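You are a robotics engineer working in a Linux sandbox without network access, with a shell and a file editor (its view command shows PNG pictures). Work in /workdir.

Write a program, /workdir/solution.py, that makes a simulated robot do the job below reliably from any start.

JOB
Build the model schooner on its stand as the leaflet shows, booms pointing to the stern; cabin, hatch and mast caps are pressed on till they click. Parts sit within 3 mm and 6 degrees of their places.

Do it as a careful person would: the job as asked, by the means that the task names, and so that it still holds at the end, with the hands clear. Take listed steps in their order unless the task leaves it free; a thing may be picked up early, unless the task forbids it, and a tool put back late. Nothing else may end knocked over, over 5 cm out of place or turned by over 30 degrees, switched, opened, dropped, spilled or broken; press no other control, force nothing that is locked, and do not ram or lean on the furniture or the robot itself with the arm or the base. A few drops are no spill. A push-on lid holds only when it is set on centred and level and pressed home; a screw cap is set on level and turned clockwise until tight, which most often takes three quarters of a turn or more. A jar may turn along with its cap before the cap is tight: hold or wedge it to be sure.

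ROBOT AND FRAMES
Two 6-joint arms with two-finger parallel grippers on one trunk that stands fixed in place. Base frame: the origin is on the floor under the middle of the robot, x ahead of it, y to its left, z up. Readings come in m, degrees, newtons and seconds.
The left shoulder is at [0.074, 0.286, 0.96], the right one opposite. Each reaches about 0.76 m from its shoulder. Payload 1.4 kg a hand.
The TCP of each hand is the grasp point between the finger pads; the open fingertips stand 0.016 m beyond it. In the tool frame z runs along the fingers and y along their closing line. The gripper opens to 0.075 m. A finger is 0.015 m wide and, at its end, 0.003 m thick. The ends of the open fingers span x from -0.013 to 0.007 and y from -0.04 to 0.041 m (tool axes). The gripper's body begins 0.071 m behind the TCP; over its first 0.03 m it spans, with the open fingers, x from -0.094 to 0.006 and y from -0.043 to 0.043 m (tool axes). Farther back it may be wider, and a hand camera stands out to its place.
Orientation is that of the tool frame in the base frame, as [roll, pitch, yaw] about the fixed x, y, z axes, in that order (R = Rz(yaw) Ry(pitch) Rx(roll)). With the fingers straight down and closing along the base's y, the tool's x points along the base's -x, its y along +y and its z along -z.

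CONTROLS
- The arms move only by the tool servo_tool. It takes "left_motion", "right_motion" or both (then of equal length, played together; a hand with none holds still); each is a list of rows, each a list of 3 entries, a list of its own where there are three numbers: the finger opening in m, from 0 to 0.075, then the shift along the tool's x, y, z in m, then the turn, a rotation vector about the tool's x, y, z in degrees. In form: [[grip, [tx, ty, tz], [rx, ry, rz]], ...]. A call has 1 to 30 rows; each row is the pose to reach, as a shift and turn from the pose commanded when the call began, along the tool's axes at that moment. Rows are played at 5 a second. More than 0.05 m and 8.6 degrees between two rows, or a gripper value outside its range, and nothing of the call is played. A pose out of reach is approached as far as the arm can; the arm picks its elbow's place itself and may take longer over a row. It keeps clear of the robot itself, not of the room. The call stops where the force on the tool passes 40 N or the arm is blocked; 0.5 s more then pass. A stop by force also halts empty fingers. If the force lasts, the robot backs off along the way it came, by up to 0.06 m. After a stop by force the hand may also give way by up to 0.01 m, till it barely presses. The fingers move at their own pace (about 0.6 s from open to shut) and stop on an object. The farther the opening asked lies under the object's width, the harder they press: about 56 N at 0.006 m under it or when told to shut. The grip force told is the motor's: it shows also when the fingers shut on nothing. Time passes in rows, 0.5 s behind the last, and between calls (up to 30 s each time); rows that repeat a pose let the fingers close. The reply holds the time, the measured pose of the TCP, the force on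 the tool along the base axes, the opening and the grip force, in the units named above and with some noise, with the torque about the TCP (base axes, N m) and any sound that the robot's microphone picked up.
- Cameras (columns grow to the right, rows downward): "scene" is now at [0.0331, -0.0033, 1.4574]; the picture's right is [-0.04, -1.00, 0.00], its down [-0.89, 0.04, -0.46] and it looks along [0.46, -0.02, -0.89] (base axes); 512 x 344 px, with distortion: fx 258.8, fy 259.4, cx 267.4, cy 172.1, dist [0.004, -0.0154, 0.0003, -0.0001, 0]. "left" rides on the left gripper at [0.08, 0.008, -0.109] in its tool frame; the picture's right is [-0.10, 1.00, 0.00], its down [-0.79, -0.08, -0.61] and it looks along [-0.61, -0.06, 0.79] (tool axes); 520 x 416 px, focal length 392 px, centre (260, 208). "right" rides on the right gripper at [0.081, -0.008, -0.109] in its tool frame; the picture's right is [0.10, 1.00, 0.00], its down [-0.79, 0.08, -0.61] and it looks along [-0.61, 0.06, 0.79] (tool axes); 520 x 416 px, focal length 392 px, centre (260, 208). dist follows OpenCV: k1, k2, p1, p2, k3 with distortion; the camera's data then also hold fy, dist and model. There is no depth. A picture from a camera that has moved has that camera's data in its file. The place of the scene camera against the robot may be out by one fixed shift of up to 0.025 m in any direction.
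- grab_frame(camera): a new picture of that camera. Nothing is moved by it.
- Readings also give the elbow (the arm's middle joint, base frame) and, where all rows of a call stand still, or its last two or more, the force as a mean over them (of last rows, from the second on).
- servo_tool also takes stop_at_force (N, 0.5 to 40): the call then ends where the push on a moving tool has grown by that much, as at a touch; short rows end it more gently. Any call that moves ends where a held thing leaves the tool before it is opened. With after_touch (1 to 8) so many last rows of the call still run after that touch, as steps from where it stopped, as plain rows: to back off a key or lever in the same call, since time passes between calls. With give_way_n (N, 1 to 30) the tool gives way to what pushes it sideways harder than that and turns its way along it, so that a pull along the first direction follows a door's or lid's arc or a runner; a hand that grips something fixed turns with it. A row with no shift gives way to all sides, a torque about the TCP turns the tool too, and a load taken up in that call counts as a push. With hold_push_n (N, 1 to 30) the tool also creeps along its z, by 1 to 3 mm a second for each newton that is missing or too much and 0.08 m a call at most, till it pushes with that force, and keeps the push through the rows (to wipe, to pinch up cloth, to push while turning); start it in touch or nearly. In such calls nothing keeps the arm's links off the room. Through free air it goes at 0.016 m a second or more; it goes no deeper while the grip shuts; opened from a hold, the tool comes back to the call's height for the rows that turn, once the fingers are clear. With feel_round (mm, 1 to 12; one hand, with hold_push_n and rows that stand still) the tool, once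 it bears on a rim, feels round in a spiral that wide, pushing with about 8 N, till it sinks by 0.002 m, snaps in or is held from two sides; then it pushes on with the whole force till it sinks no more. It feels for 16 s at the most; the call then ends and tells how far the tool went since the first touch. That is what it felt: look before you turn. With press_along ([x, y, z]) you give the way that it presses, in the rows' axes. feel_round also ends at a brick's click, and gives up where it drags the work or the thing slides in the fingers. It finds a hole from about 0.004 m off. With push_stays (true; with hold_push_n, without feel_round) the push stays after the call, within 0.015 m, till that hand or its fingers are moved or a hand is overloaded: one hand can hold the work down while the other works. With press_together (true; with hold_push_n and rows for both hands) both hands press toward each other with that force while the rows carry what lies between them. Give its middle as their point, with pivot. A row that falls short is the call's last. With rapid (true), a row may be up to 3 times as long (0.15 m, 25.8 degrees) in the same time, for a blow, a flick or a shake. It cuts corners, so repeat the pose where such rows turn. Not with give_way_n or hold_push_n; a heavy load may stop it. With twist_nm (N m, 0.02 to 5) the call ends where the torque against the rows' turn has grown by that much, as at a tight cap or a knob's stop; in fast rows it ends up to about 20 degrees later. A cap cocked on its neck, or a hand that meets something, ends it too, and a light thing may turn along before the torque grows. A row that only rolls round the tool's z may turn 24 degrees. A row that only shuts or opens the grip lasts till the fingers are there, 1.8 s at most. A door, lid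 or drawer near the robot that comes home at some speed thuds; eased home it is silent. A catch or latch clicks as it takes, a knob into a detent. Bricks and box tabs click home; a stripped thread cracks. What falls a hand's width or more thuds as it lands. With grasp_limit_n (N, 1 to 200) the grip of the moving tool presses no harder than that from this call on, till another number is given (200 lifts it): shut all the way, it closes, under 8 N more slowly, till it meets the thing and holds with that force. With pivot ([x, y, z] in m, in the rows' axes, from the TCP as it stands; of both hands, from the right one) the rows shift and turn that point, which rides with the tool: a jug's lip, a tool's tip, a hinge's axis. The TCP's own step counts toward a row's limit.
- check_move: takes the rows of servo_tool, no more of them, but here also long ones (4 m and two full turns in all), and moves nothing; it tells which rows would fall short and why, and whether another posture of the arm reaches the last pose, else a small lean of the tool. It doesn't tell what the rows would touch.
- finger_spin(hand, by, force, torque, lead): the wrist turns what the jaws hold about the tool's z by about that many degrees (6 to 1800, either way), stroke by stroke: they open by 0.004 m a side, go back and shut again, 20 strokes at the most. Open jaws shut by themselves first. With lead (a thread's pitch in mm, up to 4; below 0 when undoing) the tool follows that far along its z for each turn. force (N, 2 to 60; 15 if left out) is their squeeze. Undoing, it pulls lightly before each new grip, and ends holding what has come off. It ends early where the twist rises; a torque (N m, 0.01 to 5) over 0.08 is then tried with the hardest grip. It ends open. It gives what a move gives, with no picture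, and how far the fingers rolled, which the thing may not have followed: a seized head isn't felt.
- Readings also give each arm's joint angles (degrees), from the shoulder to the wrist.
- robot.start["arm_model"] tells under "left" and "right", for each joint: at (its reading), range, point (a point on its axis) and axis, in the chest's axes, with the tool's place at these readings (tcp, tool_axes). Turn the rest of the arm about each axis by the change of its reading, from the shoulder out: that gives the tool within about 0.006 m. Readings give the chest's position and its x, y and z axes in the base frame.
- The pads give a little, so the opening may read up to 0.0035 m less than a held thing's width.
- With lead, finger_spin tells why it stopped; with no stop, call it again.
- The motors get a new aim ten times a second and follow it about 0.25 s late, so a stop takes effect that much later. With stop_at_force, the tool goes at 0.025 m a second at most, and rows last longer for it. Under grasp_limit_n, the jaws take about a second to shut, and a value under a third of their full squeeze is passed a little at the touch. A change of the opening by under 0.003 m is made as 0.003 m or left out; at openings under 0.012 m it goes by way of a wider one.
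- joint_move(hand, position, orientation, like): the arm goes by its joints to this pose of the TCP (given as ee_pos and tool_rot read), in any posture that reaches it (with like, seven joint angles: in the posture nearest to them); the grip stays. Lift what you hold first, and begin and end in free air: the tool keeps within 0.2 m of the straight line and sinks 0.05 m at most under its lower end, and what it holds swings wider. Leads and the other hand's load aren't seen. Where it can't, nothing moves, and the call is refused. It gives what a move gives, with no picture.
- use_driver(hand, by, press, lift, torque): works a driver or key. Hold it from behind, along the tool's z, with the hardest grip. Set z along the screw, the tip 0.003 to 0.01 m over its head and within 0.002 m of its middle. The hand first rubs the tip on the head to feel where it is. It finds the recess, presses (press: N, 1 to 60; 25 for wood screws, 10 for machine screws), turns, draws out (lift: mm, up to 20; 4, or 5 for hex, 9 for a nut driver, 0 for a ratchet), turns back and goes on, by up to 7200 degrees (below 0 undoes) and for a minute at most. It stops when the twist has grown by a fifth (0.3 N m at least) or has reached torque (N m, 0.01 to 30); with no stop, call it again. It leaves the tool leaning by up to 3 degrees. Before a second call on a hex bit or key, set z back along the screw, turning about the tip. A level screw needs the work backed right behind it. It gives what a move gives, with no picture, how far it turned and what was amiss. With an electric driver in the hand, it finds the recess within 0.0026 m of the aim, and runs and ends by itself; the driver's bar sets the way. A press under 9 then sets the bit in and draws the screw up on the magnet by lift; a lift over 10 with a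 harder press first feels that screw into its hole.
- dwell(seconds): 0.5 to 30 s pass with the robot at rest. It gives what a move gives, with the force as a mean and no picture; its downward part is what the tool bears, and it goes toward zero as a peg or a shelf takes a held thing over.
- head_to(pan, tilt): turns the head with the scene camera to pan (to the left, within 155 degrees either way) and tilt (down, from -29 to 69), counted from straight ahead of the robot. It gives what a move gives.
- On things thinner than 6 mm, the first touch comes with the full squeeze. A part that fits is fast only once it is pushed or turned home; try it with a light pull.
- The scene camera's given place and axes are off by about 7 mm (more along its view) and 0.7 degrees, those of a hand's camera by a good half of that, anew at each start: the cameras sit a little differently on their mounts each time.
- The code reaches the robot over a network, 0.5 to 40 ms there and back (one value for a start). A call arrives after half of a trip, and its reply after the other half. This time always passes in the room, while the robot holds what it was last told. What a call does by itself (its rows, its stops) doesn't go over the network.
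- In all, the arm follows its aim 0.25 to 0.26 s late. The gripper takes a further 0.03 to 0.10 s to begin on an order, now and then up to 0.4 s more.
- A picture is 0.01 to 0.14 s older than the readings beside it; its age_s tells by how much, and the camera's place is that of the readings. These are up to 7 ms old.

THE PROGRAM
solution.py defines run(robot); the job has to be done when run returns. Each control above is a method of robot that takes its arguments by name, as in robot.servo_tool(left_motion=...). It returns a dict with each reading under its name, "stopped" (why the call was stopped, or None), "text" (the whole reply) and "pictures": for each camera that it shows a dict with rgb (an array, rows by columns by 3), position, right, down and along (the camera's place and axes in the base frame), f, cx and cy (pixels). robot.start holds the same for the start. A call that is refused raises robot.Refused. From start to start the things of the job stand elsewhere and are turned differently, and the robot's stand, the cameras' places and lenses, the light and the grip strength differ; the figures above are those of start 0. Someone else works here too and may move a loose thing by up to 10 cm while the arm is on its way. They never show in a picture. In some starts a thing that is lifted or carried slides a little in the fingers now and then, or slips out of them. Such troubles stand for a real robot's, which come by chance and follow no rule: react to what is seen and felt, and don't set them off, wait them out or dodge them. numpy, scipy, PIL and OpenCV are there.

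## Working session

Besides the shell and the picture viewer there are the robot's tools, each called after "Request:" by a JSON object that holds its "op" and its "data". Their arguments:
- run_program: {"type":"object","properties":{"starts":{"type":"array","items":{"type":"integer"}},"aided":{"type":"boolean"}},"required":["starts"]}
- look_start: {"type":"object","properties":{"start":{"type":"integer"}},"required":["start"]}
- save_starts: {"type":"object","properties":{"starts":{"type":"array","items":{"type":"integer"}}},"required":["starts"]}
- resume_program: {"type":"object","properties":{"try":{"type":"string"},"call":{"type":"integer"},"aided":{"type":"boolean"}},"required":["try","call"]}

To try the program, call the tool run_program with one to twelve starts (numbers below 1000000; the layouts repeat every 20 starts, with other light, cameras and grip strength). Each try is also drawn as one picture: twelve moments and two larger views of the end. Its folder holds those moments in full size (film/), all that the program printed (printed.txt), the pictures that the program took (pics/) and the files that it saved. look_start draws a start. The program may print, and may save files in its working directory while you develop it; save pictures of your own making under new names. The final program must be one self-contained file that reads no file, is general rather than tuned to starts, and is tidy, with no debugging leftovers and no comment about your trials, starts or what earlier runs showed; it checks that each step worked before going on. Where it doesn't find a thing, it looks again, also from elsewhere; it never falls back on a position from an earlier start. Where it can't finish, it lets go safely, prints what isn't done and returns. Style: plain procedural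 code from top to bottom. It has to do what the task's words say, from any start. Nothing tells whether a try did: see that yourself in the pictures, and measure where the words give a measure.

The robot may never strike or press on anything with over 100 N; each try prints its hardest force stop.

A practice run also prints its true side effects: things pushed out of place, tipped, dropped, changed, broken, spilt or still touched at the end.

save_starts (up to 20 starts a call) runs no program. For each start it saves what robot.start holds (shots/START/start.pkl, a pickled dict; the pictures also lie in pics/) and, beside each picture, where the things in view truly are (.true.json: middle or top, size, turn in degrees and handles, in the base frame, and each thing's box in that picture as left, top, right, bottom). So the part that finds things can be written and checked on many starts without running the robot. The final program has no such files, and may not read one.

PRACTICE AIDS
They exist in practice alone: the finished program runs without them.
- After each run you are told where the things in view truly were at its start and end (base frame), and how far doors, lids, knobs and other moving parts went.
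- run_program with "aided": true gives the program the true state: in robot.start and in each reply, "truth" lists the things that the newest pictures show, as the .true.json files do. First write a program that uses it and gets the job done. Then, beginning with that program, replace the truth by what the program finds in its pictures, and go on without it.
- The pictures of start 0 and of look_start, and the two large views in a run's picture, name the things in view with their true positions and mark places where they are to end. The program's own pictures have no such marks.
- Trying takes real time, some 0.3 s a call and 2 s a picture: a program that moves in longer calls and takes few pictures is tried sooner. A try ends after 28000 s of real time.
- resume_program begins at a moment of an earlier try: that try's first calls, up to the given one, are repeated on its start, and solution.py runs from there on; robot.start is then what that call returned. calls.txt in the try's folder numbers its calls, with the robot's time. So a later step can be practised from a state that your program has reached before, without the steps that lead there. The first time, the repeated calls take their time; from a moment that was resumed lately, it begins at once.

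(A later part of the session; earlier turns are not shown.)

View /workdir/v/a.png

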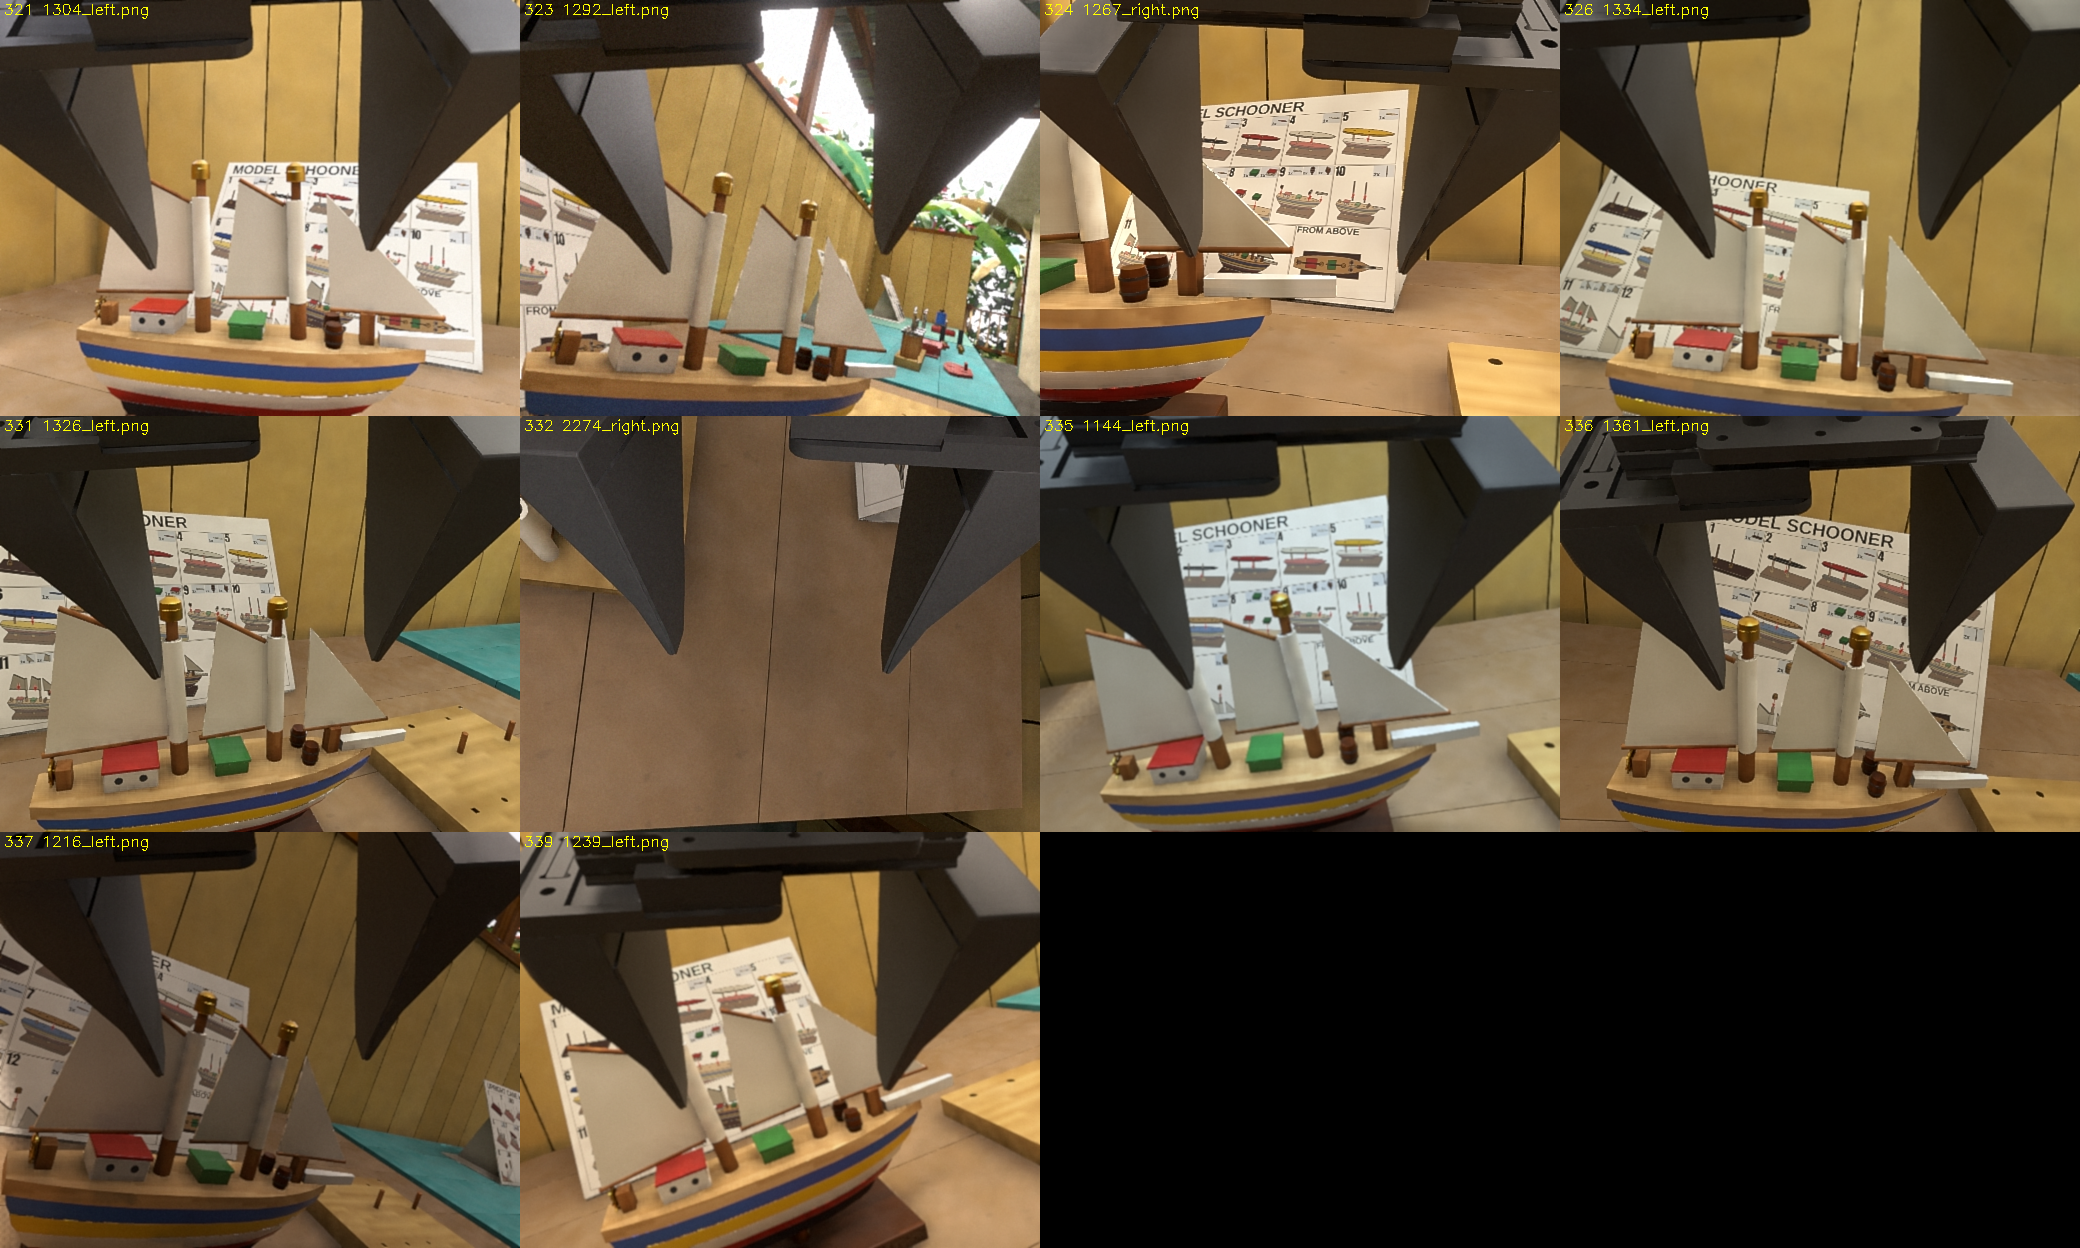

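```bash
cd /workdir && ls runs/027_start332 runs/027_start332/film; wc -l runs/027_start332/calls.txt; ls runs/027_start332/pics | wc -l; grep -n -i "left the tool\|thud" runs/027_start332/calls.txt | head; head -c 1500 runs/027_start332/calls.txt
```

```text
runs/027_start332:
calls.txt
film
film.png
pics
printed.txt
solution.py

runs/027_start332/film:
00_0s.png
01_95s.png
02_247s.png
03_383s.png
04_736s.png
05_1129s.png
06_1548s.png
07_2120s.png
08_2900s.png
09_3388s.png
10_3960s.png
11_4438s.png
2205 runs/027_start332/calls.txt
1878
1 0.8 s joint_move
2 4.3 s servo_tool
3 4.3 s grab_frame
4 5.2 s joint_move
5 8.9 s servo_tool
6 8.9 s grab_frame
7 10.1 s head_to
8 10.2 s grab_frame
9 33.5 s servo_tool
10 33.5 s grab_frame
11 38.8 s servo_tool
12 38.8 s grab_frame
13 44.4 s servo_tool
14 44.4 s grab_frame
15 48.0 s servo_tool
16 52.9 s servo_tool
17 52.9 s grab_frame
18 58.6 s servo_tool
19 58.6 s grab_frame
20 63.0 s servo_tool
21 63.0 s grab_frame
22 68.1 s servo_tool
23 72.6 s servo_tool
24 72.6 s grab_frame
25 76.6 s servo_tool
26 76.6 s grab_frame
27 79.1 s servo_tool
28 79.1 s grab_frame
29 81.9 s servo_tool
30 81.9 s grab_frame
31 83.5 s servo_tool
32 83.5 s grab_frame
33 87.7 s servo_tool
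34 87.7 s grab_frame
35 92.5 s servo_tool
36 92.5 s grab_frame
37 94.7 s servo_tool
38 94.8 s grab_frame
39 99.6 s servo_tool
40 99.6 s grab_frame
41 101.4 s servo_tool
42 101.4 s grab_frame
43 104.3 s servo_tool
44 104.3 s grab_frame
45 105.9 s servo_tool
46 105.9 s grab_frame
47 123.4 s servo_tool
48 123.4 s grab_frame
49 130.2 s servo_tool
50 130.2 s grab_frame
51 133.9 s servo_tool
52 133.9 s grab_frame
53 138.4 s servo_tool
54 138.4 s grab_frame
55 144.7 s servo_tool
56 144.8 s grab_frame
57 150.1 s servo_tool
58 150.1 s grab_frame
59 156.2 s servo_tool
60 156.2 s grab_frame
61 160.3 s servo_tool
62 160.4 s grab_frame
63 169.3 s servo_tool
64 170.4 s servo_tool
65 170.4 s grab_frame
66 176.9 s servo_tool
67 176.9 s grab_frame
68 185.4 s servo_tool
69 185.5 s grab_frame
70 190.3 s servo_tool
71 190.3 s grab_fr
```

View /workdir/runs/027_start324/film.png

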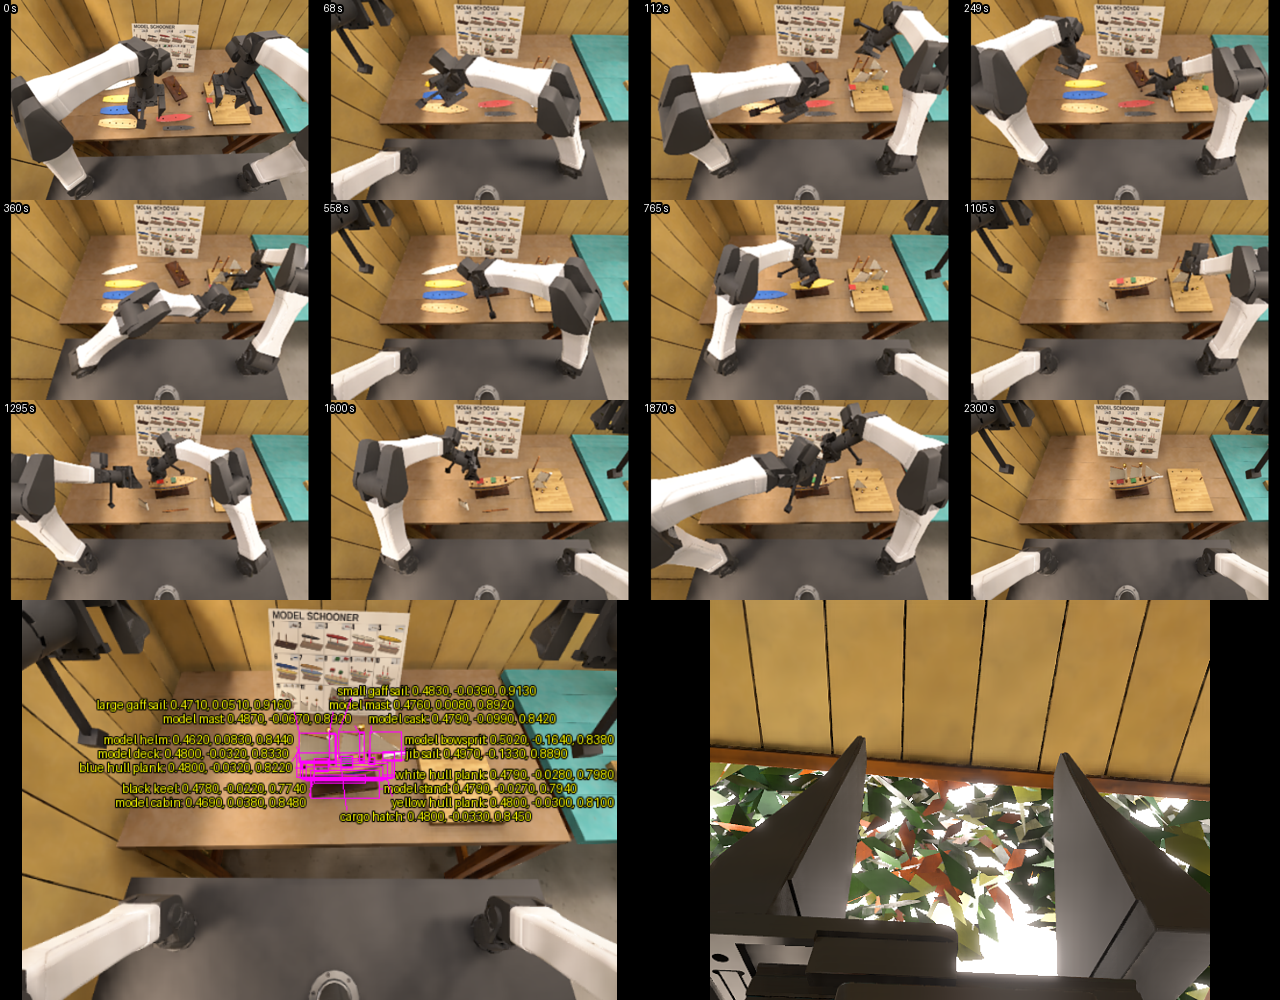

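View /workdir/runs/027_start332/film.png

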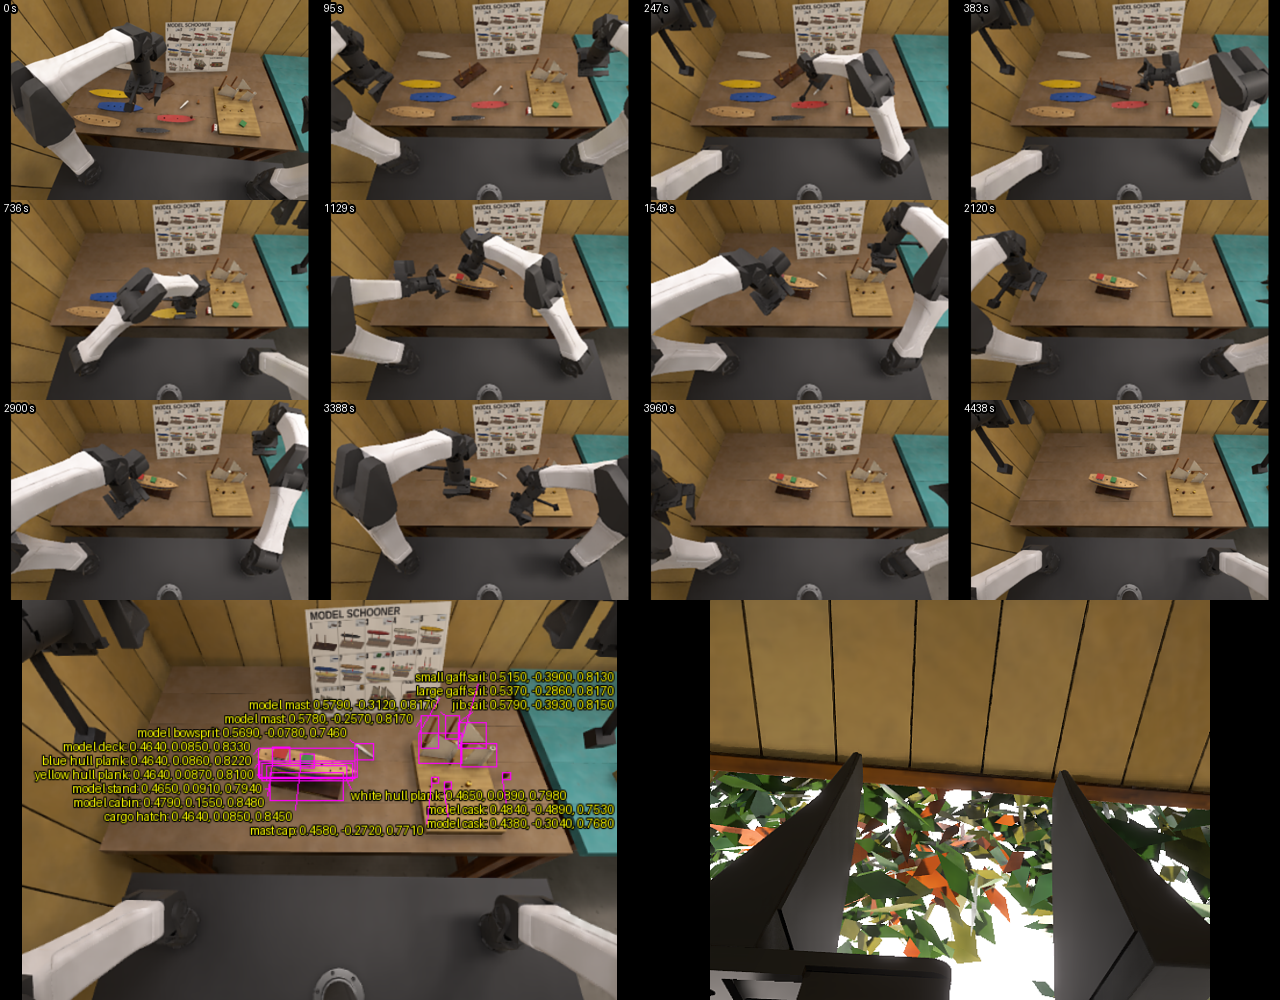

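```bash
cd /workdir && for s in 321 323 324 326 331 335 336 337 339; do echo "== $s"; uniq -c runs/027_start$s/printed.txt | tail -14; tail -1 runs/027_start$s/calls.txt; done
```

```text
== 321
      3 Trouble: there is no way to move the white plank
      1 Trouble: out of the right arm's reach
      1 The schooner is built.
1249 2341.3 s servo_tool
== 323
     21 Trouble: the left arm didn't get where it was sent
      1 Trouble: there is no way to move the white plank
      1 Trouble: the stand isn't where it was
      1 Trouble: the large gaff doesn't sit as it should
      1 The schooner is built.
1239 2261.7 s servo_tool
== 324
      1 Trouble: there is no way to move the white plank
      4 Trouble: there is no way to move the helm
      1 Trouble: the fore cap doesn't sit as it should
      1 The schooner is built.
1214 2299.6 s servo_tool
== 326
      1 Trouble: out of the left arm's reach
      2 Trouble: there is no way to move the white plank
      1 Trouble: the large gaff isn't where it was
      1 The schooner is built.
1280 2411.0 s servo_tool
== 331
      1 Trouble: the fingers missed the helm
      1 Trouble: there is no way to move the bowsprit
      1 Trouble: no room for the fingers at the cask
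      1 Trouble: the small gaff doesn't sit as it should
      1 Trouble: out of the left arm's reach
      1 The schooner is built.
1276 2370.2 s servo_tool
== 335
      1 Trouble: there is no way to move the white plank
      1 Trouble: the helm doesn't sit as it should
      1 Trouble: out of the right arm's reach
      1 The schooner is built.
1094 2027.7 s servo_tool
== 336
      2 Trouble: the helm can't be found
      1 Trouble: there is no way to move the bowsprit
      1 Trouble: there is no way to move the jib
      1 Trouble: there is no way to move the bowsprit
      1 Trouble: the bowsprit doesn't go there as it is held
      1 The schooner is built.
1307 2422.4 s servo_tool
== 337
      1 Trouble: there is no way to move the white plank
      1 Trouble: the cabin isn't where it was
      1 Trouble: the fingers missed the helm
      1 Trouble: there is no way to move the helm
      1 Trouble: the right arm was stopped: stopped in row 1 (right hand): the force on the tool passed its limit at 40 N (the readings are from after the stop); the commanded pose is now the measured one
      1 The schooner is built.
1161 2179.7 s servo_tool
== 339
      1 Trouble: the large gaff isn't where it was
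      1 Trouble: the small gaff doesn't sit as it should
      1 The schooner is built.
1185 2206.3 s servo_tool
```

```bash
cd /workdir && ls *.py *.txt *.md 2>/dev/null | tr '\n' ' '; echo; grep -n "^SEATS\|^SEAT\|^PLACES\|^STEPS\|^PLAN\|^ORDER" -A26 solution.py | head -90; cat ends.py
```

```text
NOTES.md again.py bun2.py bun3.py bun4.py bundle.py cal1.py cal2.py cal3.py cl.py dev.py devlog.py diag.py draw.py dry_solution.py e1.py e2.py e3.py e_tmp.py ed.py ends.py ev2.py exp.py exp2.py exp3.py exp4.py exp5.py exp6.py exp7.py exp8.py extra_models.py fake.py fake0.py fake1.py fin.py final_v12.py fitg.py harvest.py jl.py kin.py kin_test.py lg.py lib0.py lint.py model.py mont.py moves.py oracle.py pd.py pk.py rect.py rep.py replay.py rot.py rp.py sh.py short.py show.py shv.py sl.py solution.py st.py summ.py t1.py t10.py t100.py t101.py t102.py t103.py t104.py t105.py t106.py t11.py t12.py t120.py t121.py t122.py t123.py t124.py t13.py t130.py t131.py t132.py t133.py t134.py t135.py t136.py t137.py t138.py t139.py t14.py t140.py t15.py t16.py t17.py t18.py t19.py t2.py t20.py t21.py t22.py t23.py t24.py t25.py t26.py t27.py t28.py t29.py t3.py t30.py t31.py t32.py t33.py t34.py t35.py t36.py t37.py t4.py t40.py t41.py t42.py t43.py t44.py t45.py t46.py t5.py t50.py t51.py t52.py t6.py t60.py t61.py t62.py t7.py t70.py t71.py t72.py t73.py t74.py t75.py t76.py t77.py t78.py t79.py t8.py t80.py t81.py t82.py t83.py t84.py t85.py t86.py t87.py t88.py t89.py t9.py t90.py t91.py t92.py t93.py t94.py t95.py t96.py t97.py top.py tr.py tx.py upto.py wmap.py 
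242:PLANKS = {  # underside and top as (stern, length, beam), thickness, colour, holes
243-    "keel": ((-91, 150.6, 17.6), (-100, 179.7, 26.1), 12, "black", PIN_HOLES),
244-    "red plank": ((-100.5, 179.5, 26), (-111, 209.8, 42.9), 12, "red", PIN_HOLES),
245-    "white plank": ((-111.5, 209.9, 43.1), (-120.4, 234, 52.7), 12, "white", PIN_HOLES),
246-    "yellow plank": ((-119.9, 232.6, 51.5), (-127.1, 251.1, 56.2), 12, "yellow", PIN_HOLES),
247-    "blue plank": ((-126.8, 249.8, 55.3), (-132.3, 264.2, 58.4), 12, "blue", PIN_HOLES + MAST_HOLES),
248-    "deck": ((-132.3, 264.1, 58.6), (-133.8, 268, 59), 10, "pale wood", PIN_HOLES + MAST_HOLES + PEG_HOLES),
249-}
250-ROUND_PEG = (lathe([(-9, 1.7), (-8, 2.45), (0, 2.45)]), "wood")
251-SQUARE_PEG = (square([(-8.8, 2.5), (0, 2.6)]), "wood")
252-TRAY_HOLES = [(0, 0, 3.9, 16), (0, -55, 3.9, 16), (0, -120, 2.95, 4), (-140, 0, 2.95, 4), (-195, -5, 2.95, 4),
253-              (-140, -45, 2.7, 16), (-140, -90, 2.7, 16)]
254-TRAY_PINS = [(-65, -160), (-65, -70)]
255-
256-
257-def hole_marks(holes, level):
258-    return [ring_mark((x, y, level), radius, Z, corners) for x, y, radius, corners in holes]
259-
260-
261-def plank_shape(underside, top, thickness, colour, holes):
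262-    outline = [(stern + t * length, side * b * beam / 2, z) for t, b in zip(STATIONS, BEAMS) for side in (-1, 1)
263-               for (stern, length, beam), z in ((underside, 0), (top, thickness))]
264-    return make_shape([(np.array(outline), colour)], hole_marks(holes, thickness), step=4)
265-
266-
267-def house_shape(length, width, height, roof, walls, top, hole, portholes=()):
268-    """A deckhouse whose roof stands out all round, with the hole for a pin in its underside."""
--
326:SEATS = {  # in the leaflet's order: the part, what it sits on, where on that, and how far it slides on or in
327-    **{name: (name, "stand", (0, 0, KEEL_LEVEL + 12 * k), PIN_TOP - KEEL_LEVEL - 12 * k) for k, name in enumerate(PLANKS)},
328-    "cabin": ("cabin", "deck", (STERN_PIN, 0, 10), 11),
329-    "hatch": ("hatch", "deck", (0, 0, 10), 11),
330-    "helm": ("helm", "deck", (-114.5, 0, 10), 9),
331-    "bowsprit": ("bowsprit", "deck", (112, 0, 10), 9),
332-    "port cask": ("cask", "deck", (66, 12, 10), 9),
333-    "starboard cask": ("cask", "deck", (66, -12, 10), 9),
334-    "main mast": ("mast", "deck", (MAIN_MAST, 0, 10), 21),
335-    "foremast": ("mast", "deck", (FORE_MAST, 0, 10), 21),
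336-    "large gaff": ("large gaff", "main mast", (0, 0, GAFF_LEVEL), MAST_TOP - GAFF_LEVEL),
337-    "small gaff": ("small gaff", "foremast", (0, 0, GAFF_LEVEL), MAST_TOP - GAFF_LEVEL),
338-    "jib": ("jib", "deck", (91, 0, 10), 9),
339-    "main cap": ("cap", "main mast", (0, 0, MAST_TOP - 8), 8),
340-    "fore cap": ("cap", "foremast", (0, 0, MAST_TOP - 8), 8),
341-}
342-CLICKING = ("cabin", "hatch", "cap")
343-BORES = {"mast": 3.9, "cask": 2.7, "helm": 2.95, "bowsprit": 2.95, "jib": 2.95}
344-
345-
346-def rests_of(name, rare=False):
347-    angles = [(0, 0)] * (name not in NEVER_UPRIGHT) + RESTS.get(name, []) + RARE_RESTS.get(name, []) * rare
348-    return [turn(Y * pitch * DEG) @ turn(X * roll * DEG) for roll, pitch in angles]
349-
350-
351-def resting(name, axes, place):
352-    """The pose of a part, turned that way, whose middle is over this place on a flat top."""
"""ends.py RUN: the last-but-one hand picture of each try -> v/a.png"""
import glob,sys,cv2,numpy as np
ims=[]
for d in sorted(glob.glob('runs/%s_*'%sys.argv[1])):
    f=sorted(glob.glob(d+'/pics/*.png')+glob.glob(d+'/pics/*.jpg'),key=lambda s:int(s.split('/')[-1].split('_')[0]))[-int(sys.argv[2]) if sys.argv[2:] else -2]
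    im=np.ascontiguousarray(cv2.imread(f)[::-1,::-1]);cv2.putText(im,d[-3:]+' '+f.split('/')[-1],(3,14),0,.5,(0,255,255),1);ims.append(im)
while len(ims)%4: ims.append(ims[0]*0)
cv2.imwrite('v/a.png',np.vstack([np.hstack(ims[k:k+4]) for k in range(0,len(ims),4)]))
```

```bash
cd /workdir && awk '$2>1080 && $2<1400' runs/027_start332/calls.txt | awk '{printf "%s:%s:%s ", $1,$2,substr($4,1,5)} END{print ""}' | fold -w 200; ls runs/027_start332/pics | grep png | awk -F_ '$1>560 && $1<760' | tr '\n' ' '
```

```text
559:1086.4:servo 560:1092.6:servo 561:1092.6:grab_ 562:1095.1:servo 563:1095.1:grab_ 564:1097.0:servo 565:1098.4:servo 566:1099.5:servo 567:1101.0:servo 568:1101.0:grab_ 569:1106.3:servo 570:1106.3:gr
ab_ 571:1108.8:servo 572:1113.3:servo 573:1113.3:grab_ 574:1117.8:servo 575:1117.8:grab_ 576:1120.9:servo 577:1123.3:servo 578:1123.3:grab_ 579:1124.0:grab_ 580:1126.5:servo 581:1128.8:servo 582:1128.
8:grab_ 583:1129.5:grab_ 584:1132.6:servo 585:1134.3:servo 586:1134.3:grab_ 587:1135.0:grab_ 588:1136.5:servo 589:1137.9:servo 590:1139.0:servo 591:1140.5:servo 592:1141.8:servo 593:1143.2:servo 594:1
144.5:servo 595:1145.9:servo 596:1147.2:servo 597:1148.2:servo 598:1149.1:servo 599:1150.0:servo 600:1151.1:servo 601:1153.3:servo 602:1153.3:grab_ 603:1153.9:grab_ 604:1159.6:servo 605:1165.1:servo 6
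06:1165.1:grab_ 607:1167.6:servo 608:1167.6:grab_ 609:1169.6:servo 610:1171.1:servo 611:1172.2:servo 612:1173.7:servo 613:1173.7:grab_ 614:1180.8:servo 615:1183.0:servo 616:1183.0:grab_ 617:1185.7:ser
vo 618:1187.2:servo 619:1188.1:servo 620:1189.0:servo 621:1189.9:servo 622:1191.1:servo 623:1193.0:servo 624:1193.0:grab_ 625:1200.5:servo 626:1201.9:servo 627:1201.9:grab_ 628:1204.3:servo 629:1204.3
:grab_ 630:1206.1:servo 631:1207.7:servo 632:1208.8:servo 633:1210.3:servo 634:1210.3:grab_ 635:1213.2:servo 636:1214.1:servo 637:1215.0:servo 638:1216.0:servo 639:1217.1:servo 640:1219.0:servo 641:12
19.8:joint 642:1224.3:servo 643:1229.9:servo 644:1229.9:grab_ 645:1236.5:servo 646:1237.4:servo 647:1237.4:grab_ 648:1241.2:servo 649:1241.2:grab_ 650:1245.7:servo 651:1245.7:grab_ 652:1249.0:servo 65
3:1249.0:grab_ 654:1252.5:servo 655:1252.6:grab_ 656:1258.2:servo 657:1258.2:grab_ 658:1262.7:servo 659:1262.8:grab_ 660:1267.1:servo 661:1267.1:grab_ 662:1268.7:joint 663:1273.5:servo 664:1273.5:grab
_ 665:1275.6:servo 666:1275.6:grab_ 667:1280.2:servo 668:1280.2:grab_ 669:1282.6:servo 670:1282.6:grab_ 671:1284.2:servo 672:1284.2:grab_ 673:1286.8:servo 674:1286.8:grab_ 675:1288.4:servo 676:1288.5:
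grab_ 677:1295.7:servo 678:1295.7:grab_ 679:1300.1:servo 680:1300.1:grab_ 681:1306.2:servo 682:1306.2:grab_ 683:1308.4:servo 684:1308.4:grab_ 685:1312.2:servo 686:1312.2:grab_ 687:1316.0:servo 688:131
6.0:grab_ 689:1318.7:servo 690:1318.7:grab_ 691:1321.1:servo 692:1321.1:grab_ 693:1326.9:servo 694:1326.9:grab_ 695:1331.3:servo 696:1331.3:grab_ 697:1333.1:servo 698:1333.1:grab_ 699:1336.3:servo 700
:1336.3:grab_ 701:1339.0:servo 702:1339.0:grab_ 703:1345.7:servo 704:1346.6:servo 705:1346.6:grab_ 706:1349.0:servo 707:1350.1:servo 708:1350.1:grab_ 709:1356.8:servo 710:1357.7:servo 711:1357.7:grab_
 712:1364.8:servo 713:1364.9:grab_ 714:1368.0:servo 715:1368.0:grab_ 716:1371.2:servo 717:1371.2:grab_ 718:1374.6:servo 719:1374.6:grab_ 720:1377.3:servo 721:1377.3:grab_ 722:1383.9:servo 723:1385.4:s
ervo 724:1385.4:grab_ 725:1390.0:servo 726:1392.6:servo 727:1392.6:grab_ 728:1398.2:servo 729:1398.2:grab_ 
563_left.png 567_left.png 569_left.png 578_left.png 581_left.png 584_right.png 586_right.png 589_right.png 590_left.png 592_right.png 593_left.png 596_right.png 597_left.png 607_right.png 608_left.png 611_right.png 613_right.png 618_right.png 620_right.png 623_left.png 625_left.png 628_left.png 629_right.png 633_left.png 634_right.png 637_left.png 638_right.png 653_left.png 654_right.png 657_left.png 659_left.png 664_left.png 667_left.png 676_left.png 679_left.png 681_left.png 686_left.png 696_left.png 699_left.png 701_left.png 703_left.png 705_left.png 708_left.png 710_left.png 712_left.png 714_left.png 717_right.png 719_right.png 721_right.png 723_right.png 725_right.png 727_right.png 729_right.png 731_left.png 733_left.png 735_left.png 737_left.png 739_left.png 741_left.png 744_left.png 746_left.png 748_left.png 750_right.png 752_right.png 754_right.png 756_right.png 759_right.png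 
```

```bash
cd /workdir && python - <<'E'
import glob,cv2,numpy as np
fs=sorted(glob.glob('runs/027_start332/pics/*.png'),key=lambda s:int(s.split('/')[-1].split('_')[0]))
fs=[f for f in fs if 607<=int(f.split('/')[-1].split('_')[0])<=703][:24]
ims=[]
for f in fs:
    im=np.ascontiguousarray(cv2.resize(cv2.imread(f),(390,312))[::-1,::-1]);cv2.putText(im,f.split('/')[-1],(3,14),0,.5,(0,255,255),1);ims.append(im)
while len(ims)%5: ims.append(ims[0]*0)
cv2.imwrite('v/b.png',np.vstack([np.hstack(ims[k:k+5]) for k in range(0,len(ims),5)]))
ims=[]
for s in (321,323,324,326,331,335,336,337,339):
    im=cv2.imread(f'runs/027_start{s}/film.png')[660:860,20:620]
    im=cv2.resize(im,None,fx=1.6,fy=1.6,interpolation=cv2.INTER_CUBIC);cv2.putText(im,str(s),(3,20),0,.7,(255,255,255),2);ims.append(im)
ims.append(ims[0]*0)
cv2.imwrite('v/c.png',np.vstack([np.hstack(ims[k:k+2]) for k in range(0,10,2)]))
E
grep -n "MAIN_MAST\b.*=\|GAFF_LEVEL.*=\|MAST_TOP.*=\|STERN_PIN.*=" solution.py | head
```

```text
236:STERN_PIN, MAIN_MAST, FORE_MAST = -72.0, -36.0, 40.0
237:KEEL_LEVEL, PIN_TOP, COLLAR, GAFF_LEVEL, MAST_TOP = 27, 107.2, 26.3, 28.2, 128
298:                           for x, r in ((STERN_PIN, 3.8), (0, 2.75))], step=3),
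```

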